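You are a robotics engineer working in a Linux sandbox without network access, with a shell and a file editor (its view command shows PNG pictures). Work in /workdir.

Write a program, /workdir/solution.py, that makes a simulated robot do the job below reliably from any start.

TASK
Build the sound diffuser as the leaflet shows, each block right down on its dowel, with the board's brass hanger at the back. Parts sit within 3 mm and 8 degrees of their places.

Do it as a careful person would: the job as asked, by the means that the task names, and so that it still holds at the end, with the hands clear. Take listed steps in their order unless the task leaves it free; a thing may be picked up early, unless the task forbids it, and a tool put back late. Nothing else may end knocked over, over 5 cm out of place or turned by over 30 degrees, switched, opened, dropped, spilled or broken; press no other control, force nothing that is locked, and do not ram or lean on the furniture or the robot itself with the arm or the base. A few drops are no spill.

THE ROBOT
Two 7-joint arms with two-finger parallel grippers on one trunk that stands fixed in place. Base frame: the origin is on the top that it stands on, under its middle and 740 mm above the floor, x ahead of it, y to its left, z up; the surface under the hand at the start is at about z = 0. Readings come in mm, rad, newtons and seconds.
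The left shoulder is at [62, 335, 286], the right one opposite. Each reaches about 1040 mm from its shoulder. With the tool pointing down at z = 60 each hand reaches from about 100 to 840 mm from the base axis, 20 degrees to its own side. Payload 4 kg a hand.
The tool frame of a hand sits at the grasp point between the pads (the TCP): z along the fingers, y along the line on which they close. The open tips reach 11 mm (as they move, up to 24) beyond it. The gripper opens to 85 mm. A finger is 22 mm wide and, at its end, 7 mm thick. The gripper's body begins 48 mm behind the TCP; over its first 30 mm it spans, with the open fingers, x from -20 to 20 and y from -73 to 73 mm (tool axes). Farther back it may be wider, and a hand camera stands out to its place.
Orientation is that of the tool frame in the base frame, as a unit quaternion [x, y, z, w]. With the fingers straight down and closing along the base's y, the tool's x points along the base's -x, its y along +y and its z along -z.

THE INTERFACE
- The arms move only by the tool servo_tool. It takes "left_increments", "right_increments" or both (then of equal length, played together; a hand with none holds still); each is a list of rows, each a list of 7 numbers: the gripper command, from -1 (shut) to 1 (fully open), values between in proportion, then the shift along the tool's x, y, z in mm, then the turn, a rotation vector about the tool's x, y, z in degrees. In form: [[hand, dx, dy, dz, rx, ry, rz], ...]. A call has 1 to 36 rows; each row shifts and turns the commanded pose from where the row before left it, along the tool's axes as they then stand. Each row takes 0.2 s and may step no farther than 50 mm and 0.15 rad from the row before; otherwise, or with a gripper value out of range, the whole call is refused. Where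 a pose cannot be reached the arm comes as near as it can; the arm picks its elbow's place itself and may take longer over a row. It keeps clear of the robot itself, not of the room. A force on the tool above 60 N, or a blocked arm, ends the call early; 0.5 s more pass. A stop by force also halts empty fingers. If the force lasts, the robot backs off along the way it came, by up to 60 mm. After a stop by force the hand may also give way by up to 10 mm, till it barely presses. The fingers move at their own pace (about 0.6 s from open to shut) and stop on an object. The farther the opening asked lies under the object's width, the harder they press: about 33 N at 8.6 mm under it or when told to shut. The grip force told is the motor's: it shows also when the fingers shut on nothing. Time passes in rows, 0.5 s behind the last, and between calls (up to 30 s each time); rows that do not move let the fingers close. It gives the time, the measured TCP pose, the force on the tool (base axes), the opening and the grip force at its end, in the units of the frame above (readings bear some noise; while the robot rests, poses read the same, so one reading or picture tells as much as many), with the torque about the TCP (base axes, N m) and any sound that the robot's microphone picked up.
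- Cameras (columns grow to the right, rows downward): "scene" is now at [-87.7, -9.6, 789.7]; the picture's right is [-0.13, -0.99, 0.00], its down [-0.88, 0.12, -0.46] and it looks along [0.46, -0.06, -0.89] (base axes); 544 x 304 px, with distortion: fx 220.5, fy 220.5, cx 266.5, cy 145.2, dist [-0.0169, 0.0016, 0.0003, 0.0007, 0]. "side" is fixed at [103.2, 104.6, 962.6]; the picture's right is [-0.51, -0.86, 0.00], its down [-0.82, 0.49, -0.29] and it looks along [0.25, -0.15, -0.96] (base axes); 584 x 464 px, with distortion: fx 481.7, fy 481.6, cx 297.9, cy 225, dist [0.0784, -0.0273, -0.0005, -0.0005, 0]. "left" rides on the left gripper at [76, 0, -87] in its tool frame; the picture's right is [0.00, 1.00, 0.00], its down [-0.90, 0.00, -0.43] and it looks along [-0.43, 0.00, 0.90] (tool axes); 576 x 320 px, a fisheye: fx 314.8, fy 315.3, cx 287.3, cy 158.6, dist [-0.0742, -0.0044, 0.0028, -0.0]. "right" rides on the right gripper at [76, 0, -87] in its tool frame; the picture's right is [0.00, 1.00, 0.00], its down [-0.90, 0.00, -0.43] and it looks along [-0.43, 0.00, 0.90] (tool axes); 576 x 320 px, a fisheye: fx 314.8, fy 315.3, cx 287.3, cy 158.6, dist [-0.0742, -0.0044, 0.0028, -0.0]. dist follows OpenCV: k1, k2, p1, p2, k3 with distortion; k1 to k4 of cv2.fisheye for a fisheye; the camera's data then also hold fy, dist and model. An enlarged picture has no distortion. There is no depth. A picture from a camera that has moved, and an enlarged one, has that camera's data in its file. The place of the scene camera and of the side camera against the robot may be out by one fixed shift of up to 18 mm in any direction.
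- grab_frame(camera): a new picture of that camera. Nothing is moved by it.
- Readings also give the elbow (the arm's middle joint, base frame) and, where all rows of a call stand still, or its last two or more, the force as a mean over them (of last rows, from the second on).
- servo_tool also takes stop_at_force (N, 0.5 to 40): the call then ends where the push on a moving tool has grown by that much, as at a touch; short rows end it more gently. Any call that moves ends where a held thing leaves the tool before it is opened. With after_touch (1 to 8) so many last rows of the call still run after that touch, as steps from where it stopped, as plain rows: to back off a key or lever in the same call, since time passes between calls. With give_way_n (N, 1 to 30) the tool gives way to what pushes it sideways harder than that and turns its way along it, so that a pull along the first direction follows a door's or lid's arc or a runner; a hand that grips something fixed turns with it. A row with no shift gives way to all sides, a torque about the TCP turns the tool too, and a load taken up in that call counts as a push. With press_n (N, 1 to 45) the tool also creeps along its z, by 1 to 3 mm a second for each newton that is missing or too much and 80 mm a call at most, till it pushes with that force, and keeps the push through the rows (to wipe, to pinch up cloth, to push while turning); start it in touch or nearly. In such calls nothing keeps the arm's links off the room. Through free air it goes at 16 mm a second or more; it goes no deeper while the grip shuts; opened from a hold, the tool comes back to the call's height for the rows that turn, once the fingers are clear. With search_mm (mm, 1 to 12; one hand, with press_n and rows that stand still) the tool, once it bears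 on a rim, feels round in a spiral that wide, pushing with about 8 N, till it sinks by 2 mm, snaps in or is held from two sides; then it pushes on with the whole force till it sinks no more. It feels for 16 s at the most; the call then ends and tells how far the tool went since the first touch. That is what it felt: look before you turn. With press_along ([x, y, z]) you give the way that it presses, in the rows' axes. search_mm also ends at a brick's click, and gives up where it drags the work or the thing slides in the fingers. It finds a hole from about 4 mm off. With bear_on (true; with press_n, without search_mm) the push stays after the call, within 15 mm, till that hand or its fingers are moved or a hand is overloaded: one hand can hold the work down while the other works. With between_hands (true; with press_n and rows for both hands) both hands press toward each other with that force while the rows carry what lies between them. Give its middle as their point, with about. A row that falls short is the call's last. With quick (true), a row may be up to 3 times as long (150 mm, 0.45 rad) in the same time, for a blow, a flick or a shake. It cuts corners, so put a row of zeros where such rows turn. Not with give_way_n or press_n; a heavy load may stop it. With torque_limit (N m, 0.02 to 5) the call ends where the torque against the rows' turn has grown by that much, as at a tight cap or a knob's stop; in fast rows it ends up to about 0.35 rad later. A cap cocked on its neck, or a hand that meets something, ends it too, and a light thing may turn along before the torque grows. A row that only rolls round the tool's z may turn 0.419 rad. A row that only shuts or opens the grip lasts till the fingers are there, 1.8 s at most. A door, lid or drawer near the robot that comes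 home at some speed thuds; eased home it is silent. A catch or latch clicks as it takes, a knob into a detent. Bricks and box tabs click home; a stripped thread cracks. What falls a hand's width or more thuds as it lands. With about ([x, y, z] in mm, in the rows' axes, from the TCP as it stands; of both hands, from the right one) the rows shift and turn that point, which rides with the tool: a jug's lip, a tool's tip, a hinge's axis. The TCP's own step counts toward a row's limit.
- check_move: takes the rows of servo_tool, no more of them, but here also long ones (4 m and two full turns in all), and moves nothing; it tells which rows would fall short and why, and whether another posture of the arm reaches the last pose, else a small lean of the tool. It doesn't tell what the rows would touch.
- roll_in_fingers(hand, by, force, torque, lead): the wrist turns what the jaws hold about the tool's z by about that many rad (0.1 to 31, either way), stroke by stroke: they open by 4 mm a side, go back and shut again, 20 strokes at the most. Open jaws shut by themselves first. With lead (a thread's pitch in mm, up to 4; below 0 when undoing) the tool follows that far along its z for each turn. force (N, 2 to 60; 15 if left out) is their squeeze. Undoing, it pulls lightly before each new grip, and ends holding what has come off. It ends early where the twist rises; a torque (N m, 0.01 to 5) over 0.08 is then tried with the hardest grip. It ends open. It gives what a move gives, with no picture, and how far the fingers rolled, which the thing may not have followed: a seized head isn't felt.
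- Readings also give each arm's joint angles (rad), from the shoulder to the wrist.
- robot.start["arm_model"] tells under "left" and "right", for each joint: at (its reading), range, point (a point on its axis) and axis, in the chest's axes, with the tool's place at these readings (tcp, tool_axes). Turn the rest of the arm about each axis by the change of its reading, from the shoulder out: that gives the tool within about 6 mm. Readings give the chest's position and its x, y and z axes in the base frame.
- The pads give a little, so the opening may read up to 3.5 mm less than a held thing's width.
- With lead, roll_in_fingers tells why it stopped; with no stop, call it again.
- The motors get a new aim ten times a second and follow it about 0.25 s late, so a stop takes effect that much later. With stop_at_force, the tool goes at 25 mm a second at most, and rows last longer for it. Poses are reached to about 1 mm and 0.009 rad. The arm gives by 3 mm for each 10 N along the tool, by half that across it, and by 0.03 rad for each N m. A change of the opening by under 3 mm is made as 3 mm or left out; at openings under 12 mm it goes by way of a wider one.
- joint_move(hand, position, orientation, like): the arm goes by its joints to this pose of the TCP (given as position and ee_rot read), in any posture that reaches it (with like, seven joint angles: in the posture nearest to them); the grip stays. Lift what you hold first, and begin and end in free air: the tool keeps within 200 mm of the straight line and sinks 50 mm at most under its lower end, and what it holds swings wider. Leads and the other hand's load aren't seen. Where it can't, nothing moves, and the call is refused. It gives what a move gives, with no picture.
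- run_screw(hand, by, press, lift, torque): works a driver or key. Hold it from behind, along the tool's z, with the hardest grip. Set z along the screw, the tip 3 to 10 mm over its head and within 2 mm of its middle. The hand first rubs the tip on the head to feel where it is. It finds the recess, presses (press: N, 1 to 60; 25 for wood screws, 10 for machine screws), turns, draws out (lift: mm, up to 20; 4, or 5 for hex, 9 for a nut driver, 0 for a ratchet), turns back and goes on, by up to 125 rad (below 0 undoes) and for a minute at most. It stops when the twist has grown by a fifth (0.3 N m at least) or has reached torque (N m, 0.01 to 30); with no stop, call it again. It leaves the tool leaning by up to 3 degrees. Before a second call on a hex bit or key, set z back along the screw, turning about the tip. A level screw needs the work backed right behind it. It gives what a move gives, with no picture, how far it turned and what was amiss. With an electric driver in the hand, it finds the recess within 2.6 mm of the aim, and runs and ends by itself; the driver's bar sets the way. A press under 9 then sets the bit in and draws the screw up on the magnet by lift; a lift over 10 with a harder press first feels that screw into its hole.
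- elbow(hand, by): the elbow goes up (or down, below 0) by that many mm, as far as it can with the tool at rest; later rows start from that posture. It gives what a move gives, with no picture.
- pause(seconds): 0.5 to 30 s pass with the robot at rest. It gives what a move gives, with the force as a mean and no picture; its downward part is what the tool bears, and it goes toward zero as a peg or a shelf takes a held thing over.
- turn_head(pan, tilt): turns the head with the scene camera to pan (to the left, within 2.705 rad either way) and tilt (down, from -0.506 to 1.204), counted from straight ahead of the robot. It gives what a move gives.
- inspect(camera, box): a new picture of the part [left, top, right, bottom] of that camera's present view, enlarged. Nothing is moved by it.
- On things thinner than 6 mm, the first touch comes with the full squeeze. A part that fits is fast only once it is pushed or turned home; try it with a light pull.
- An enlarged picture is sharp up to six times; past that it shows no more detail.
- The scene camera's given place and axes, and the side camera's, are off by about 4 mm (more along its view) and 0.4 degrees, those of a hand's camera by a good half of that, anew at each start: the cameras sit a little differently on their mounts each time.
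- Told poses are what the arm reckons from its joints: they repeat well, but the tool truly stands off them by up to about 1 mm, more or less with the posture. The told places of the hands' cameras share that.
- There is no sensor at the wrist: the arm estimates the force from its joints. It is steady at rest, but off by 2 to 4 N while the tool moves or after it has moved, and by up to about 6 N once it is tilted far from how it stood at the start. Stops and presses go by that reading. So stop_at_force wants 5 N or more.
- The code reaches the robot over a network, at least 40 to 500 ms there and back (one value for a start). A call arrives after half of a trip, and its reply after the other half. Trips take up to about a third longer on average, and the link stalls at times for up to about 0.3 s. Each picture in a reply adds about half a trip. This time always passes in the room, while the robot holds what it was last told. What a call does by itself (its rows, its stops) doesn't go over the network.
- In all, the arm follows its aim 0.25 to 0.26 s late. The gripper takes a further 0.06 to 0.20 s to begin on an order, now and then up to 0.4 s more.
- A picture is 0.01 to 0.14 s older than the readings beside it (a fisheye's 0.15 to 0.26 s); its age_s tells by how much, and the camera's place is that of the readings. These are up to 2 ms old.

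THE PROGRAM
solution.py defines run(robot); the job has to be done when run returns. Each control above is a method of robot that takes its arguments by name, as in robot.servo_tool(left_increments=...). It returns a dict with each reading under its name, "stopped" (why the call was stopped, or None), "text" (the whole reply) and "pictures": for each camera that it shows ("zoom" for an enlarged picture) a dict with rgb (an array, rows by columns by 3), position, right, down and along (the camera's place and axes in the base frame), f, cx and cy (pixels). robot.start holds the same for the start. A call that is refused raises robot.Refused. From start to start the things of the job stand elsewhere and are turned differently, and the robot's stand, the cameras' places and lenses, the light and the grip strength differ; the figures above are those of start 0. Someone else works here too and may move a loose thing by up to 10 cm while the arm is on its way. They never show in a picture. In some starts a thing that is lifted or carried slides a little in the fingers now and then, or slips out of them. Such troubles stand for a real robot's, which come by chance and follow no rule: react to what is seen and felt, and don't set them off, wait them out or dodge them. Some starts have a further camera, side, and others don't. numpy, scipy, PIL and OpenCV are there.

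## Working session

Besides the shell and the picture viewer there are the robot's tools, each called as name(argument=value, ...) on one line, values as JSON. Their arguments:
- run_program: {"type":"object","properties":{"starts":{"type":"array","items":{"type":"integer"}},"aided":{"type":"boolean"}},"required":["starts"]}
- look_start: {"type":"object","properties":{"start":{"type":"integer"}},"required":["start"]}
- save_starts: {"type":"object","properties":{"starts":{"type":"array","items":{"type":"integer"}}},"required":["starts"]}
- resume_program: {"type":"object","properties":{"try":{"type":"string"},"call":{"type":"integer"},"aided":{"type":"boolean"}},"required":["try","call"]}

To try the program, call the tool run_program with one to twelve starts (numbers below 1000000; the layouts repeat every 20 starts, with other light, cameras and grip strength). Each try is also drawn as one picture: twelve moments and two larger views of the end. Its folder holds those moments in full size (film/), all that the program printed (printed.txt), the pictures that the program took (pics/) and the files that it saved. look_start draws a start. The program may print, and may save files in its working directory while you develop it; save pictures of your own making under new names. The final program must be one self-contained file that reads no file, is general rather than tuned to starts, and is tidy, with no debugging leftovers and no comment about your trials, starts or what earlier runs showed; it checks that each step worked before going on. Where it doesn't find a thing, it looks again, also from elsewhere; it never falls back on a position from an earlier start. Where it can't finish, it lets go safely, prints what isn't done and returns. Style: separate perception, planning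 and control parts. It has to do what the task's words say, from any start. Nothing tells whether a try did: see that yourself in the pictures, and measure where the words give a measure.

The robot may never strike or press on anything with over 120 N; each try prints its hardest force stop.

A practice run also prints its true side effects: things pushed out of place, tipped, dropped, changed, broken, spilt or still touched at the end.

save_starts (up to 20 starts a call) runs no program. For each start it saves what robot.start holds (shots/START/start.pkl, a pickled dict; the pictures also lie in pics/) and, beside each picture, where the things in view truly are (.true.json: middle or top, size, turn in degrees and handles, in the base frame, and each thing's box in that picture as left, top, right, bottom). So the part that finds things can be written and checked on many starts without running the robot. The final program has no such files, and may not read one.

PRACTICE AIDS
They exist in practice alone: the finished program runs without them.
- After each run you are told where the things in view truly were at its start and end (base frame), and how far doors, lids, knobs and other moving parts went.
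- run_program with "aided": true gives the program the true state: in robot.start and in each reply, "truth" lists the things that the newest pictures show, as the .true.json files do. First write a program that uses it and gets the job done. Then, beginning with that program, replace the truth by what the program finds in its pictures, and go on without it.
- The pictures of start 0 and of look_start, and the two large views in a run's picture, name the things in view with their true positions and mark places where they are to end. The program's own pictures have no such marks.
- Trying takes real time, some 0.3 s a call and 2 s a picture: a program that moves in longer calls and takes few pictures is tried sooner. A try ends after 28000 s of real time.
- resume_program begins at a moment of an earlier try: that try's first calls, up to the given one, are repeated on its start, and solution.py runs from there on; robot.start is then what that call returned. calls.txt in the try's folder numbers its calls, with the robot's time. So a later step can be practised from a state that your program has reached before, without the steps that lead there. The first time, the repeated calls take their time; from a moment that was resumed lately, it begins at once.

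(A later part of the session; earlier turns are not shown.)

```bash
cd /workdir && ls -la . src runs && cat build.sh && cat src/a_geometry.py
```

```text
.:
total 132
drwxr-xr-x  8 agent agent  4096 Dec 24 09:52 .
drwxr-xr-x 22 root  root   4096 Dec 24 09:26 ..
-rwxr-xr-x  1 agent agent   167 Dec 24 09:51 build.sh
-rw-r--r--  1 agent agent  1920 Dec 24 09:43 collect0.py
-rw-r--r--  1 agent agent  3009 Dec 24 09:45 collect1.py
-rw-r--r--  1 agent agent   158 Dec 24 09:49 data.py
-rw-r--r--  1 agent agent   458 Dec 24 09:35 kin.py
-rw-r--r--  1 agent agent  2149 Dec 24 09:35 lib0.py
-rw-r--r--  1 agent agent   641 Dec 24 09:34 mont.py
drwxr-xr-x  2 agent agent  4096 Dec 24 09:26 pics
drwxr-xr-x 17 agent agent  4096 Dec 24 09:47 runs
drwxr-xr-x 22 agent agent  4096 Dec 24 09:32 shots
-rw-r--r--  1 agent agent 32105 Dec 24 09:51 sol.py
-rw-r--r--  1 agent agent  9685 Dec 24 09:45 solution.py
drwxr-xr-x  2 agent agent  4096 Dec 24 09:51 src
drwxr-xr-x  3 agent agent  4096 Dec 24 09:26 start0
-rw-r--r--  1 agent agent  3349 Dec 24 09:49 t_col.py
-rw-r--r--  1 agent agent  1145 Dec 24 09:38 t_elbow.py
-rw-r--r--  1 agent agent  2063 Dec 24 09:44 t_hand.py
-rw-r--r--  1 agent agent  2021 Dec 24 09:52 t_per.py
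-rw-r--r--  1 agent agent   813 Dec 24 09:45 t_top.py
-rw-r--r--  1 agent agent   631 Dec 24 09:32 tr.py
drwxr-xr-x  2 agent agent  4096 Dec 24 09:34 v
-rw-r--r--  1 agent agent   784 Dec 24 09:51 viz.py

runs:
total 68
drwxr-xr-x 17 agent agent 4096 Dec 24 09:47 .
drwxr-xr-x  8 agent agent 4096 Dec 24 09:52 ..
drwxr-xr-x  3 agent agent 4096 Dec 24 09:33 002_start5
drwxr-xr-x  4 agent agent 4096 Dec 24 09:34 003_start12
drwxr-xr-x  4 agent agent 4096 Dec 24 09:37 004_start12
drwxr-xr-x  4 agent agent 4096 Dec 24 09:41 005_start12
drwxr-xr-x  4 agent agent 4096 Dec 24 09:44 006_start21
drwxr-xr-x  4 agent agent 4096 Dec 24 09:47 007_start18
drwxr-xr-x  4 agent agent 4096 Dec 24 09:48 007_start20
drwxr-xr-x  4 agent agent 4096 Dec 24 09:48 007_start22
drwxr-xr-x  4 agent agent 4096 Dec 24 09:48 007_start25
drwxr-xr-x  4 agent agent 4096 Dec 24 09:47 007_start26
drwxr-xr-x  4 agent agent 4096 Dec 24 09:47 007_start28
drwxr-xr-x  4 agent agent 4096 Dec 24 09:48 007_start3
drwxr-xr-x  4 agent agent 4096 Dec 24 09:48 007_start30
drwxr-xr-x  4 agent agent 4096 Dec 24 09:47 007_start31
drwxr-xr-x  4 agent agent 4096 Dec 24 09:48 007_start36

src:
total 44
drwxr-xr-x 2 agent agent  4096 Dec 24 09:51 .
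drwxr-xr-x 8 agent agent  4096 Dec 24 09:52 ..
-rw-r--r-- 1 agent agent  9505 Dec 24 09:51 a_geometry.py
-rw-r--r-- 1 agent agent 22600 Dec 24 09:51 b_perception.py
#!/bin/bash
cd /workdir; cat src/[a-e]_*.py > sol.py
if [ "$1" = dev ]; then cat sol.py dev.py $2 > solution.py; elif [ "$1" = final ]; then cp sol.py solution.py; fi
"""Builds the sound diffuser that the leaflet shows.

The file has five parts: geometry, perception, planning, control and the job itself.
Lengths are in mm and angles in rad, in the robot's base frame unless a name says otherwise.
A pose is a 4 x 4 matrix.
"""
import itertools
from collections import Counter
from dataclasses import dataclass, field

import cv2
import numpy as np
from scipy import ndimage
from scipy.optimize import least_squares, linear_sum_assignment
from scipy.spatial.transform import Rotation

# ======================================================================================
# Geometry
# ======================================================================================

KINDS = ("cream", "orange", "teal", "black")            # in the order of the leaflet's steps
HEIGHT = dict(zip(KINDS, (30.0, 55.0, 80.0, 105.0)))
WIDTH = 38.0

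# The board's frame lies on the table under its middle, with x toward the hanger.
BOARD_SIZE = np.array([190.0, 230.0, 18.0])
BOARD_TOP = BOARD_SIZE[2]
DOWEL_TOP = 31.0
DOWEL_RADIUS = 4.0
DOWEL_PITCH = 40.0
HANGER_X = 107.5
ROWS, COLUMNS = 4, 5
CELLS = [(row, column) for row in range(ROWS) for column in range(COLUMNS)]

QUARTER = np.pi / 2


def wrap(angle, period=2 * np.pi):
    return (angle + period / 2) % period - period / 2


def unit(v):
    return v / np.maximum(np.linalg.norm(v, axis=-1, keepdims=True), 1e-9)


def shift(x=0.0, y=0.0, z=0.0):
    pose = np.eye(4)
    pose[:3, 3] = x, y, z
    return pose


def turn(axis, angle):
    i, j = {"x": (1, 2), "y": (2, 0), "z": (0, 1)}[axis]
    pose = np.eye(4)
    pose[i, i] = pose[j, j] = np.cos(angle)
    pose[j, i] = np.sin(angle)
    pose[i, j] = -pose[j, i]
    return pose


def make_pose(position, rotation):
    pose = shift(*position)
    pose[:3, :3] = rotation
    return pose


def planar(x, y, yaw, z=0.0):
    return shift(x, y, z) @ turn("z", yaw)


def nudges(steps):
    """Poses from rows of (shift, rotation vector)."""
    steps = np.atleast_2d(steps)
    poses = np.tile(np.eye(4), (len(steps), 1, 1))
    poses[:, :3, 3] = steps[:, :3]
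    poses[:, :3, :3] = Rotation.from_rotvec(steps[:, 3:]).as_matrix()
    return poses


def inverse(pose):
    return make_pose(-pose[:3, :3].T @ pose[:3, 3], pose[:3, :3].T)


def apply(pose, points):
    return np.asarray(points, float) @ pose[:3, :3].T + pose[:3, 3]


def yaw_of(pose):
    return np.arctan2(pose[1, 0], pose[0, 0])


def gap(a, b):
    """Distance and angle between two poses."""
    cosine = (np.trace(a[:3, :3].T @ b[:3, :3]) - 1) / 2
    return np.linalg.norm(a[:3, 3] - b[:3, 3]), np.arccos(np.clip(cosine, -1, 1))


def raised(pose, by):
    return shift(z=by) @ pose


def at_height(pose, z):
    return raised(pose, z - pose[2, 3])


def tool_down(x, y, z, heading):
    """The tool pointing down, with its camera standing out toward `heading`."""
    return planar(x, y, heading, z) @ turn("x", np.pi)


def cell_xy(cell):
    """A dowel's place on the board; row 0 is at the hanger, column 0 on the leaflet's left."""
    return DOWEL_PITCH * (np.array([ROWS - 1, COLUMNS - 1]) / 2 - cell)


CORNER_SIGNS = np.array(list(itertools.product((-1.0, 1.0), repeat=3)))


@dataclass(eq=False)
class Box:
    pose: np.ndarray
    half: np.ndarray

    @staticmethod
    def between(low, high):
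        low, high = np.array(low, float), np.array(high, float)
        return Box(shift(*(low + high) / 2), np.abs(high - low) / 2)

    @staticmethod
    def along(start, end, half_x, half_y):
        """A bar from start to end, with its own x as near to the frame's x as it can be."""
        start, end = np.array(start, float), np.array(end, float)
        z = unit(end - start)
        y = unit(np.cross(z, [1.0, 1e-6, 0.0]))
        return Box(make_pose((start + end) / 2, np.c_[np.cross(y, z), y, z]),
                   np.array([half_x, half_y, np.linalg.norm(end - start) / 2]))

    def moved(self, pose):
        return Box(pose @ self.pose, self.half)

    def corners(self):
        return apply(self.pose, CORNER_SIGNS * self.half)

    def distance(self, points):
        """Signed distance of points from the surface."""
        beyond = np.abs((points - self.pose[:3, 3]) @ self.pose[:3, :3]) - self.half
        return np.linalg.norm(np.maximum(beyond, 0), axis=-1) + np.minimum(beyond.max(axis=-1), 0)

    def surface(self, spacing):
        axes = [np.linspace(-h, h, int(np.ceil(2 * h / spacing)) + 1) for h in self.half]
        grid = np.stack(np.meshgrid(*axes), axis=-1).reshape(-1, 3)
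        return apply(self.pose, grid[(np.abs(grid) > self.half - 1e-6).any(axis=1)])


@dataclass(eq=False)
class Block:
    """A block's frame is at its middle, with z along it."""
    kind: str
    pose: np.ndarray
    match: float = 0.0          # how well it fitted the picture that placed it
    grain: float = np.inf       # mm per pixel in that picture

    @property
    def box(self):
        return Box(self.pose, np.array([WIDTH, WIDTH, HEIGHT[self.kind]]) / 2)

    @property
    def xy(self):
        return self.pose[:2, 3]

    @property
    def upright(self):
        return abs(self.pose[2, 2]) > 0.98


def seat(cell, kind):
    """Where a block belongs, in the board's frame."""
    return shift(*cell_xy(cell), BOARD_TOP + HEIGHT[kind] / 2)


def board_box(pose, top=BOARD_TOP):
    return Box(pose @ shift(z=top / 2), np.r_[BOARD_SIZE[:2], top] / 2)


def fingertip(opening):
    """How far the tips reach beyond the TCP."""
    return np.interp(opening, [0, 38, 48, 60, 85], [23.9, 22.6, 21.2, 18.8, 10.8])


def hand_boxes(opening):
    """The gripper with its fittings, in the tool's frame."""
    tip, y = fingertip(opening), opening / 2
    boxes = [Box.between([-20, -27, -105], [20, 27, -49]),
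             Box.between([64, -14, -118], [101, 14, -88]),
             Box.between([-55, -19, -122], [-30, 19, -85]),
             Box.between([25, -48, -172], [76, 48, -138])]
    for s in (1, -1):
        boxes += [Box.between([-11, s * y, tip - 38], [11, s * (y + 7.5), tip]),
                  Box.between([-8, s * (y + 7), tip - 38], [8, s * (y + 14), tip - 6]),
                  Box.between([-14, s * (y + 1), tip - 56], [14, s * (y + 17), tip - 37]),
                  Box.between([-13, s * (y + 15), tip - 58], [13, s * (y + 33), tip - 43]),
                  Box.along([0, s * (y + 26), tip - 50], [0, s * 63, -84], 14, 8),
                  Box.along([0, s * (y + 8), tip - 45], [0, s * 13, -80], 19, 6)]
    return boxes


class Kinematics:
    """An arm as a chain of turns about z and y, taken from the robot's own arm model."""

    AXES = "zyzyzyz"

    def __init__(self, model, chest):
        chain, points, axes = shift(*chest), [], []
        for point, axis, reading in zip(model["point"], model["axis"], model["at"]):
            points.append(apply(chain, point))
            axes.append(chain[:3, :3] @ axis)
            undo = nudges(np.r_[0, 0, 0, -reading * unit(np.array(axis))])[0]
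            chain = chain @ shift(*point) @ undo @ inverse(shift(*point))
        self.signs = np.array([np.sign(a["xyz".index(n)]) for a, n in zip(axes, self.AXES)])
        self.limits = np.array(model["range"])
        self.shoulder = np.r_[points[0][:2], points[1][2]]
        self.upper = points[3][2] - points[1][2]
        self.fore = points[5][2] - points[3][2]
        self.hand = apply(chain, model["tcp"])[2] - points[5][2]

    def forward(self, joints):
        """The elbow, the wrist and the tool's pose."""
        t = [turn(axis, angle) for axis, angle in zip(self.AXES, joints * self.signs)]
        elbow = shift(*self.shoulder) @ t[0] @ t[1] @ t[2] @ shift(z=self.upper)
        wrist = elbow @ t[3] @ t[4] @ shift(z=self.fore)
        tool = wrist @ t[5] @ t[6] @ shift(z=self.hand) @ turn("z", np.pi)
        return elbow[:3, 3], wrist[:3, 3], tool

    def posture(self, tool, margin=0.04):
        """Joint angles with the elbow straight up, or None where the pose is out of reach."""
        wrist = tool[:3, 3] - self.hand * tool[:3, 2] - self.shoulder
        cosine = (wrist @ wrist - self.upper ** 2 - self.fore ** 2) / (2 * self.upper * self.fore)
        if not -1 < cosine < 0.94:
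            return None
        bend = np.arccos(cosine)
        azimuth = np.arctan2(wrist[1], wrist[0])
        lean = (np.arctan2(np.hypot(*wrist[:2]), wrist[2])
                - np.arctan2(self.fore * np.sin(bend), self.upper + self.fore * cosine))
        rest = (turn("z", azimuth) @ turn("y", lean + bend)).T @ tool @ turn("z", np.pi)
        flip = 1.0 if rest[0, 2] >= 0 else -1.0
        joints = self.signs * [azimuth, lean, 0.0, bend,
                               np.arctan2(flip * rest[1, 2], flip * rest[0, 2]),
                               flip * np.arccos(np.clip(rest[2, 2], -1, 1)),
                               np.arctan2(flip * rest[2, 1], -flip * rest[2, 0])]
        inside = (joints > self.limits[:, 0] + margin) & (joints < self.limits[:, 1] - margin)
        return joints if inside.all() else None

    def links(self, joints):
        """The arm without its fingers, as (start, end, radius)."""
        elbow, wrist, tool = self.forward(joints)
        flange = apply(tool, [0, 0, -185])
        return [(self.shoulder * [1, 1, 0], self.shoulder - [0, 0, 70], 50.0),
                (self.shoulder - [0, 0, 20], self.shoulder + [0, 0, 10], 68.0),
                (self.shoulder, elbow, 56.0), (elbow, wrist, 50.0), (wrist, flange, 44.0),
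                (flange, apply(tool, [0, 0, -125]), 39.0)]
```

```bash
cd /workdir && cat src/b_perception.py
```

```text
# ======================================================================================
# Perception
# ======================================================================================

FAR = 1e5


def soft(x):
    return 1 / (1 + np.exp(-np.clip(x, -30, 30)))


def lookup(image, uv, smooth=True):
    uv = np.clip(uv, -1e4, 1e4).astype(np.float32)
    mode = cv2.INTER_LINEAR if smooth else cv2.INTER_NEAREST
    return cv2.remap(image, uv[..., 0], uv[..., 1], mode)


class View:
    """An enlarged picture with its camera, and the maps that are read from it."""

    def __init__(self, picture, camera, mount_error, robot_boxes):
        self.camera = camera
        self.rgb = picture["rgb"].astype(np.float32)
        self.size = np.array(self.rgb.shape[1::-1])
        self.f = picture["f"]
        self.centre = np.array([picture["cx"], picture["cy"]]) - 0.5
        axes = np.c_[picture["right"], picture["down"], picture["along"]]
        self.told = make_pose(picture["position"], Rotation.from_matrix(axes).as_matrix())
        self.robot_boxes = robot_boxes
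        self._edges = {}
        self._read_colours()
        self.correct(mount_error)

    def correct(self, mount_error):
        self.pose = self.told @ mount_error
        self.eye = self.pose[:3, 3]
        self._robot_depth = np.full(self.rgb.shape[:2], FAR, np.float32)
        self._robot_depth = cv2.erode(self.depth(self.robot_boxes), np.ones((7, 7), np.uint8))

    def _read_colours(self):
        red, green, blue = cv2.split(np.log(cv2.GaussianBlur(self.rgb, (0, 0), 0.9) + 8))
        warm, yellow = red - green, green - blue
        light = green - np.percentile(green, 70)
        teal = soft((0.5 * yellow - warm - 0.13) / 0.03)
        orange = soft((warm - 0.2 * yellow - 0.36) / 0.025)
        black = soft((-0.1 - light - 1.5 * (warm + yellow)) / 0.1) * (1 - teal)
        plain = (1 - teal) * (1 - orange) * (1 - black)
        pale = light - 2 * (warm + yellow)
        wood = (plain > 0.5) & (light > -0.3)
        cream = soft((pale - np.median(pale[wood] if wood.any() else pale) - 0.33) / 0.08) * plain
        self.colour = {"cream": cream * soft((light + 0.3) / 0.08), "orange": orange,
                       "teal": teal, "black": black}
        self.brass = soft((yellow - 0.5) / 0.05) * soft((yellow - 1.6 * warm - 0.12) / 0.04)
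        self.light, self.pale = light, pale

    def edges(self, blur):
        """The structure tensor of the colours, measured against the local brightness."""
        if blur not in self._edges:
            level = cv2.GaussianBlur(self.rgb.mean(axis=2), (0, 0), 10)[..., None] + 25
            smooth = cv2.GaussianBlur(self.rgb, (0, 0), blur)
            gx, gy = (cv2.Sobel(smooth, -1, *d) * (blur + 0.5) / (8 * level) for d in ((1, 0), (0, 1)))
            self._edges[blur] = np.dstack([(gx * gx - gy * gy).sum(2), 2 * (gx * gy).sum(2)])
        return self._edges[blur]

    def pixels(self, local):
        return self.centre + self.f * local[..., :2] / np.maximum(local[..., 2:], 1.0)

    def project(self, points):
        return self.pixels(apply(inverse(self.pose), points))

    def grain(self, point):
        return np.linalg.norm(point - self.eye) / self.f

    def depth(self, boxes):
        """A depth picture of the robot and these boxes."""
        depth = self._robot_depth.copy()
        for box in boxes:
            box = box.moved(inverse(self.pose))
            corners = box.corners()
            if corners[:, 2].min() < 5:
                continue
            uv = self.pixels(corners)
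            u0, v0 = np.clip(uv.min(axis=0), 0, self.size).astype(int)
            u1, v1 = np.clip(uv.max(axis=0) + 2, 0, self.size).astype(int)
            u, v = np.meshgrid(np.arange(u0, u1) - self.centre[0], np.arange(v0, v1) - self.centre[1])
            rays = np.stack([u / self.f, v / self.f, np.ones_like(u)], axis=-1) @ box.pose[:3, :3]
            rays[rays == 0] = 1e-9
            middle, spread = -inverse(box.pose)[:3, 3] / rays, box.half / np.abs(rays)
            near, far = (middle - spread).max(axis=-1), (middle + spread).min(axis=-1)
            depth[v0:v1, u0:u1] = np.minimum(depth[v0:v1, u0:u1], np.where(near < far, near, FAR))
        return depth

    def sees(self, points, depth):
        local = apply(inverse(self.pose), points)
        return lookup(depth, self.pixels(local)[None], smooth=False)[0] > local[:, 2] - 5


class Ground:
    """A grid over the part of the table that the arms reach."""
    STEP = 3.0
    XS, YS = np.arange(-20.0, 600.0, STEP), np.arange(-840.0, 520.0, STEP)
    XY = np.stack(np.meshgrid(XS, YS, indexing="ij"), axis=-1)

    @classmethod
    def warp(cls, view, image, z):
        """The image as it falls on the level z."""
        return lookup(image, view.project(np.dstack([cls.XY, np.full(cls.XY.shape[:2], z)])))


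@dataclass
class Outline:
    """Points on a thing's edges, with their direction and the two faces that meet there."""
    point: np.ndarray
    tangent: np.ndarray
    face_a: np.ndarray
    face_b: np.ndarray

    @staticmethod
    def of_box(box, spacing=7.0):
        rows = []
        for k, (i, j) in enumerate(((1, 2), (2, 0), (0, 1))):
            axis, reach = np.eye(3), box.half[k] - 4
            for a, b in itertools.product((-1, 1), repeat=2):
                for t in np.linspace(-reach, reach, int(np.sqrt(60 * reach) / spacing) + 1):
                    point = (a * axis[i] + b * axis[j]) * (box.half - 0.25) + t * axis[k]
                    rows.append([point, axis[k], a * axis[i], b * axis[j]])
        parts = np.array(rows).transpose(1, 0, 2) @ box.pose[:3, :3].T
        return Outline(parts[0] + box.pose[:3, 3], *parts[1:])

    @staticmethod
    def of_dowel(xy):
        angles = np.arange(12) * np.pi / 6
        out = np.c_[np.cos(angles), np.sin(angles), np.zeros(12)]
        up = np.tile([0.0, 0.0, 1.0], (12, 1))
        rim = np.r_[xy, DOWEL_TOP - 0.7] + (DOWEL_RADIUS - 0.2) * out
        return Outline(rim, np.cross(up, out), up, out)

    @staticmethod
    def join(outlines):
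        return Outline(*(np.vstack(parts) for parts in zip(*(vars(o).values() for o in outlines))))

    def only(self, keep):
        return Outline(*(part[keep] for part in vars(self).values()))

    def trace(self, view, poses, depth, blur):
        """For each pose and point: edge strength, faces toward the camera, and whether in sight."""
        local = (inverse(view.pose) @ poses).astype(np.float32)
        point, tangent, face_a, face_b = (part.astype(np.float32) @ local[:, :3, :3].transpose(0, 2, 1)
                                          for part in vars(self).values())
        point += local[:, None, :3, 3]
        facing = ((face_a * point).sum(-1) < 0).astype(int) + ((face_b * point).sum(-1) < 0)
        uv = view.pixels(point)
        run = unit(view.pixels(point + tangent) - uv)
        tensor = lookup(view.edges(blur), uv)
        across = (tensor[..., 0] * (run[..., 1] ** 2 - run[..., 0] ** 2)
                  - 2 * tensor[..., 1] * run[..., 0] * run[..., 1])
        contrast = np.sqrt(np.maximum(across, 0))
        in_sight = lookup(depth, uv, smooth=False) > point[..., 2] - 5
        outside = view.pixels(point + 2.5 * (face_a + face_b))
        return contrast / (contrast + 0.06), facing, in_sight, outside


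class BlockModel:
    """Tells how well a block of one kind, at given poses, explains a picture."""

    def __init__(self, kind):
        self.kind = kind
        box = Block(kind, np.eye(4)).box
        self.outline = Outline.of_box(box)
        spots = list(itertools.product((-0.7, 0.0, 0.7), repeat=2))
        faces = list(itertools.product(range(3), (-1.0, 1.0)))
        self.spots = np.array([np.roll([s, *spot], k) for k, s in faces for spot in spots]) * box.half
        self.normals = np.array([s * np.eye(3)[k] for k, s in faces for _ in spots])

    def rate(self, view, poses, depth, blur=1.0):
        """The match, the share of its faces that has its colour, and the share in sight."""
        if len(poses) > 2000:
            return np.hstack([self.rate(view, part, depth, blur) for part in np.array_split(poses, 2)])
        colour = view.colour[self.kind]
        strength, facing, in_sight, outside = self.outline.trace(view, poses, depth, blur)
        edge = weighted_mean(strength, (facing > 0) & in_sight)
        unexplained = lookup(depth, outside, smooth=False) >= FAR
        spill = weighted_mean(lookup(colour, outside) * unexplained, (facing == 1) & in_sight)

        local = inverse(view.pose) @ poses
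        to_camera = local[:, :3, :3].transpose(0, 2, 1)
        spots = self.spots @ to_camera + local[:, None, :3, 3]
        area = np.maximum(-(self.normals @ to_camera * unit(spots)).sum(-1), 0)
        if self.kind == "cream":      # its shaded sides have the colour of the table
            area = area * (poses[:, 2, :3] @ self.normals.T > 0.55)
        uv = view.pixels(spots)
        open_to_view = lookup(depth, uv, smooth=False) > spots[..., 2] - 5
        fill = weighted_mean(lookup(colour, uv), area * open_to_view)
        seen = np.minimum(weighted_mean(open_to_view, area), weighted_mean(in_sight, facing > 0))
        return np.array([edge + 0.5 * (fill - 1) - 0.25 * spill, fill, seen])

    def score(self, view, poses, depth, blur):
        match, _, seen = self.rate(view, poses, depth, blur)
        return (match - 0.2) * np.sqrt(seen)


MODELS = {kind: BlockModel(kind) for kind in KINDS}


def weighted_mean(values, weights):
    return (values * weights).sum(axis=-1) / np.maximum(weights.sum(axis=-1), 1e-6)


def blur_for(step, grain):
    return 1.0 if step < 1.6 * grain else 2.0 if step < 4 * grain else 4.0


ON_TABLE = (0, 1, 5)        # which of x, y, z and the turns about them are free
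IN_FINGERS = (0, 2, 4)


def climb(score, pose, free, step, grain, lever=25.0, axes=np.eye(3), finest=0.12):
    """Improves a pose by ever smaller shifts and turns along `axes`; a turn's step is step / lever."""
    levels = (-2, -1, 0, 1, 2) if len(free) <= 3 else (-1, 0, 1)
    pattern = np.zeros((len(levels) ** len(free), 6))
    pattern[:, free] = list(itertools.product(levels, repeat=len(free)))
    pattern = pattern[np.argsort(np.abs(pattern).sum(axis=1), kind="stable")]
    for _ in range(16):
        frame = make_pose(pose[:3, 3], axes)
        poses = frame @ nudges(pattern * np.repeat([step, step / lever], 3)) @ inverse(frame) @ pose
        best = np.argmax(score(poses, blur_for(step, grain)))
        pose = poses[best]
        if np.abs(pattern[best]).max() < levels[-1]:
            step /= 2.2
        if step < finest:
            break
    return pose


def refit_block(view, block, depth, step=1.5):
    """The block fitted anew from where it is thought to be, its fill and its share in sight."""
    model, grain = MODELS[block.kind], view.grain(block.pose[:3, 3])
    pose = climb(lambda poses, blur: model.score(view, poses, depth, blur),
                 block.pose, ON_TABLE, step, grain)
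    match, fill, seen = model.rate(view, pose[None], depth)[:, 0]
    return Block(block.kind, pose, match, grain / max(seen, 0.01) ** 2), fill, seen


def overlap(box, others):
    """How deep a box reaches into any of the others."""
    points = np.vstack([box.surface(12), box.pose[:3, 3]])
    return max((-other.distance(points).min() for other in others), default=-FAR)


def resting_poses(view, kind, lying, depth, solids, area):
    """Poses on the table at which the block's upper face would fall on its colour."""
    top = WIDTH if lying else HEIGHT[kind]
    fill = cv2.blur(Ground.warp(view, view.colour[kind], top), (9, 9))
    fresh = view.colour[kind] * (depth >= FAR)
    news = sum(cv2.blur(Ground.warp(view, fresh, z), (9, 9)) for z in (top, top / 2, 0))
    xy = Ground.XY[(fill > 0.6) & (news > 0.6)]
    middles = np.c_[xy, np.full(len(xy), 10.0)]
    keep = area.distance(middles) < 0
    for solid in solids:
        keep &= solid.distance(middles) > 15
    rests = [shift(z=top / 2) @ turn("z", yaw) @ turn("y", QUARTER * lying)
             for yaw in np.radians(np.arange(0, 180 if lying else 90, 11.25))]
    poses = np.tile(rests, (keep.sum(), 1, 1))
    poses[:, :2, 3] = np.repeat(xy[keep], len(rests), axis=0)
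    return poses


def find_blocks(view, kind, most, solids, area, lying=False):
    """Up to `most` blocks of a kind on the table, besides the solids that are known."""
    model, found = MODELS[kind], []
    depth = view.depth(solids)
    poses = resting_poses(view, kind, False, depth, solids, area)
    if lying:
        poses = np.vstack([poses, resting_poses(view, kind, True, depth, solids, area)])
    if not len(poses):
        return found
    scores = model.score(view, poses, depth, blur_for(Ground.STEP, view.grain(poses[0, :3, 3])))
    fits = []
    while len(fits) < 2 * most + 3 and scores.max() > 0.05:
        start = poses[np.argmax(scores)]
        scores[(np.linalg.norm(poses[:, :2, 3] - start[:2, 3], axis=1) < 22)
               & (np.abs(poses[:, 2, 2] - start[2, 2]) < 0.5)] = -1
        fits.append(refit_block(view, Block(kind, start), depth))
    for block, fill, seen in sorted(fits, key=lambda fit: -fit[0].match):
        known = solids + [other.box for other in found]
        if len(found) == most or block.match < 0.4 or fill < 0.65 or seen < 0.6:
            continue
        covered = lookup(view.depth(known), view.project(block.box.surface(10))[None], False) < FAR
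        if overlap(block.box, known) < 4 and covered.mean() < 0.7:
            found.append(block)
    return found


def held_pose(view, block, tool, solids):
    """Fits a block that is held, and so can only have slid or swung between the pads."""
    model, depth = MODELS[block.kind], view.depth(solids)
    grain = view.grain(block.pose[:3, 3])

    def score(poses, blur):
        moved = np.linalg.norm(poses[:, :3, 3] - block.pose[:3, 3], axis=1)
        swung = np.linalg.norm(poses[:, :3, 2] - block.pose[:3, 2], axis=1)
        return model.score(view, poses, depth, blur) - 0.012 * np.log1p(moved + 40 * swung)

    slides = [(x, 0, z, 0, pitch, 0) for x in np.arange(-16, 17, 2.0) for z in np.arange(-6, 21, 2.0)
              for pitch in np.radians(np.arange(-24, 25, 3))]
    poses = tool @ nudges(slides) @ inverse(tool) @ block.pose
    starts = [(block.pose, 0.5)] + [(pose, 1.0) for pose in poses[np.argsort(-score(poses, 4.0))[:3]]]
    fits = np.array([climb(score, pose, IN_FINGERS, step, grain, 40.0, tool[:3, :3], 0.08)
                     for pose, step in starts])
    pose = fits[np.argmax(score(fits, 1.0))]
    return Block(block.kind, pose, model.rate(view, pose[None], depth)[0, 0], grain)


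def dowel_map(view):
    """Small bright spots on the level of the dowels' tops."""
    size = DOWEL_RADIUS / view.grain(np.r_[view.eye[:2] + view.pose[:2, 2] * view.eye[2], 0])
    spots = cv2.morphologyEx(cv2.GaussianBlur(view.light, (0, 0), 0.4 * size), cv2.MORPH_TOPHAT,
                             np.ones((2 * int(1.8 * size) + 1,) * 2, np.uint8))
    spots = np.minimum(Ground.warp(view, spots, DOWEL_TOP) / 0.3, 1)
    return cv2.GaussianBlur(spots, (0, 0), 0.6) - cv2.blur(spots, (9, 9))


def search_board(view, seated):
    """The board's rough pose from its grid of dowels and seated blocks, and the grid's share found."""
    maps = {kind: cv2.blur(Ground.warp(view, view.colour[kind], BOARD_TOP + HEIGHT[kind]), (11, 11))
            for kind in set(seated.values())}
    maps[None] = dowel_map(view)
    margin, (nx, ny) = 40, maps[None].shape
    maps = {kind: np.pad(image, margin) for kind, image in maps.items()}
    best, best_share = None, -FAR
    for yaw in np.radians(np.arange(0, 360 if seated else 180, 1.5)):
        total = np.zeros((nx, ny), np.float32)
        for cell in CELLS:
            i, j = margin + np.round(turn("z", yaw)[:2, :2] @ cell_xy(cell) / Ground.STEP).astype(int)
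            total += maps[seated.get(cell)][i:i + nx, j:j + ny]
        if total.max() / len(CELLS) > best_share:
            best = planar(*Ground.XY.reshape(-1, 2)[total.argmax()], yaw)
            best_share = total.max() / len(CELLS)
    return best, best_share


def fit_board(view, pose, seated, solids, reach=6.0):
    """Fits the board by its rim, its bare dowels and its blocks; gives the pose and the match."""
    parts = [Block(kind, seat(cell, kind)).box for cell, kind in seated.items()]
    rim = Outline.of_box(board_box(np.eye(4)), spacing=3.5)
    outline = Outline.join([rim.only(rim.point[:, 2] > BOARD_TOP - 1)]
                           + [Outline.of_box(part) for part in parts]
                           + [Outline.of_dowel(cell_xy(cell)) for cell in CELLS if cell not in seated])
    whole = view.depth(solids + [part.moved(pose) for part in parts])
    _, facing, in_sight, _ = outline.trace(view, pose[None], whole, 1.0)
    outline = outline.only((facing[0] > 0) & in_sight[0])
    if len(outline.point) < 60:
        return pose, 0.0

    def score(poses, blur):
        return outline.trace(view, poses, whole, blur)[0].mean(axis=1)

    grain = view.grain(pose[:3, 3])
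    fits = np.array([climb(score, pose, ON_TABLE, step, grain, 90.0, finest=0.06)
                     for step in (0.6, reach / 2)])
    scores = score(fits, 1.0)
    return fits[scores.argmax()], scores.max()


def hanger_vote(view, board):
    """Above zero where the brass shows at the board's +x end, below zero at the other."""
    spots = np.array([(HANGER_X + x, y, 3.0) for x in (-5, 0, 5, 9) for y in (-10, -6, 6, 10)])
    ends = [lookup(view.brass, view.project(apply(board @ turn("z", a), spots))[None]).mean()
            for a in (0, np.pi)]
    return ends[0] - ends[1]


def sight_dowels(view, board, solids):
    """The dowels' tops in the board's frame, and the pixels at which they are seen."""
    depth, ring = view.depth(solids), Outline.of_dowel((0, 0))
    middle, sightings = ring.point.mean(axis=0), []

    def score(poses, blur):
        strength, _, in_sight, _ = ring.trace(view, poses, depth, blur)
        return strength.mean(axis=1) * in_sight.all(axis=1)

    for cell in CELLS:
        start = board @ shift(*cell_xy(cell))
        pose = climb(score, start, (0, 1), 0.5, view.grain(start[:3, 3]), finest=0.04)
        if score(pose[None], 1.0)[0] > 0.45 and gap(start, pose)[0] < 4:
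            sightings.append(np.r_[middle + np.r_[cell_xy(cell), 0], view.project(apply(pose, middle))])
    return np.reshape(sightings, (-1, 5))


def calibrate(sightings, board):
    """The cameras' mount errors and the board's pose from (view, dowels seen) pairs."""
    cameras = sorted({view.camera for view, _ in sightings})
    spread = {name: np.repeat([12.0, 0.007] if name == "scene" else [2.5, 0.004], 3) for name in cameras}
    posture_error = np.repeat([0.35, 0.0008], 3)

    def unpack(x):
        parts = x[3:].reshape(-1, 6)
        mounts = {name: nudges(part * spread[name])[0] for name, part in zip(cameras, parts)}
        return board @ planar(x[0], x[1], x[2] / 100), mounts, parts[len(cameras):] * posture_error

    def misfit(x):
        pose, mounts, errors = unpack(x)
        rows = [x[3:], x[:3] / 100]
        for (view, seen), error in zip(sightings, nudges(errors)):
            camera = view.told @ mounts[view.camera] @ error
            off = (view.pixels(apply(inverse(camera) @ pose, seen[:, :3])) - seen[:, 3:]).ravel() / 0.5
            rows.append(off / (1 + off ** 2 / 4) ** 0.25)
        return np.concatenate(rows)

    return unpack(least_squares(misfit, np.zeros(3 + 6 * (len(cameras) + len(sightings)))).x)[:2]


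def find_table_end(view, beyond):
    """The y of the dark joint between the table and the wall, to the right of `beyond`; or None."""
    light = Ground.warp(view, view.light, 0)
    clear = Ground.warp(view, (view.depth([]) >= FAR).astype(np.float32), 0)
    clear = cv2.erode(clear, np.ones((3, 11), np.uint8)) > 0.99
    dip = np.minimum(cv2.morphologyEx(light, cv2.MORPH_BLACKHAT, np.ones((1, 9), np.uint8)), 0.4)
    length = ndimage.maximum_filter1d(dip * clear, 3, axis=1).sum(axis=0) * Ground.STEP / 0.4
    length[Ground.YS > beyond] = 0
    return Ground.YS[length.argmax()] + Ground.STEP if length.max() > 110 else None


def read_plan(view):
    """The kind of block for each cell, from the leaflet's picture from above; or None."""
    paper = cv2.dilate(cv2.medianBlur(view.pale, 5), np.ones((121, 121), np.uint8))
    for contrast in (1.0, 0.75, 1.3):
        ink = ndimage.binary_fill_holes(thick(view.pale < paper - contrast, 3) & enclosed(view, paper))
        contours, _ = cv2.findContours(thick(ink, 17).astype(np.uint8), cv2.RETR_LIST,
                                       cv2.CHAIN_APPROX_SIMPLE)
        for contour in contours:
            hull = cv2.convexHull(contour)
            corners = cv2.approxPolyDP(hull, 0.04 * cv2.arcLength(hull, True), True)[:, 0]
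            plan = read_grid(view, corners) if len(corners) == 4 else None
            if plan:
                return plan
    return None


def thick(mask, width):
    return cv2.morphologyEx(mask.astype(np.uint8), cv2.MORPH_OPEN, np.ones((width, width), np.uint8)) > 0


def enclosed(view, paper):
    """What lies on a sheet of paper."""
    sheet = (view.pale > paper - 0.55).astype(np.uint8)
    return ndimage.binary_fill_holes(cv2.morphologyEx(sheet, cv2.MORPH_CLOSE, np.ones((7, 7), np.uint8)))


def read_grid(view, corners):
    """Reads a drawn board from its four corners; None unless every cell is of one plain colour."""
    if cv2.contourArea(corners) < 1500:
        return None
    around = corners - corners.mean(axis=0)
    corners = corners[np.argsort(np.arctan2(around[:, 1], around[:, 0]))]
    outline = np.array([[1, 1], [1, -1], [-1, -1], [-1, 1]]) * BOARD_SIZE[:2] / 2
    drawing = cv2.getPerspectiveTransform(outline.astype(np.float32), corners.astype(np.float32))
    spots = np.array(list(itertools.product((-9.0, 0.0, 9.0), repeat=2)))
    uv = cv2.perspectiveTransform(np.array([cell_xy(cell) + spots for cell in CELLS]), drawing)
    logs = np.log(lookup(cv2.GaussianBlur(view.rgb, (0, 0), 1), uv) + 8)
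    if logs.std(axis=1).max() > 0.13:
        return None
    red, green, _ = logs.mean(axis=1).T
    warm = red - green - np.median(red - green)
    grey = np.abs(warm) < 0.2
    if grey.sum() < 2 or np.ptp(green[grey]) < 0.5:
        return None
    bright = green > (green[grey].min() + green[grey].max()) / 2
    kinds = np.where(grey, np.where(bright, "cream", "black"), np.where(warm > 0, "orange", "teal"))
    return dict(zip(CELLS, kinds.tolist())) if len(set(kinds)) == len(KINDS) else None
```

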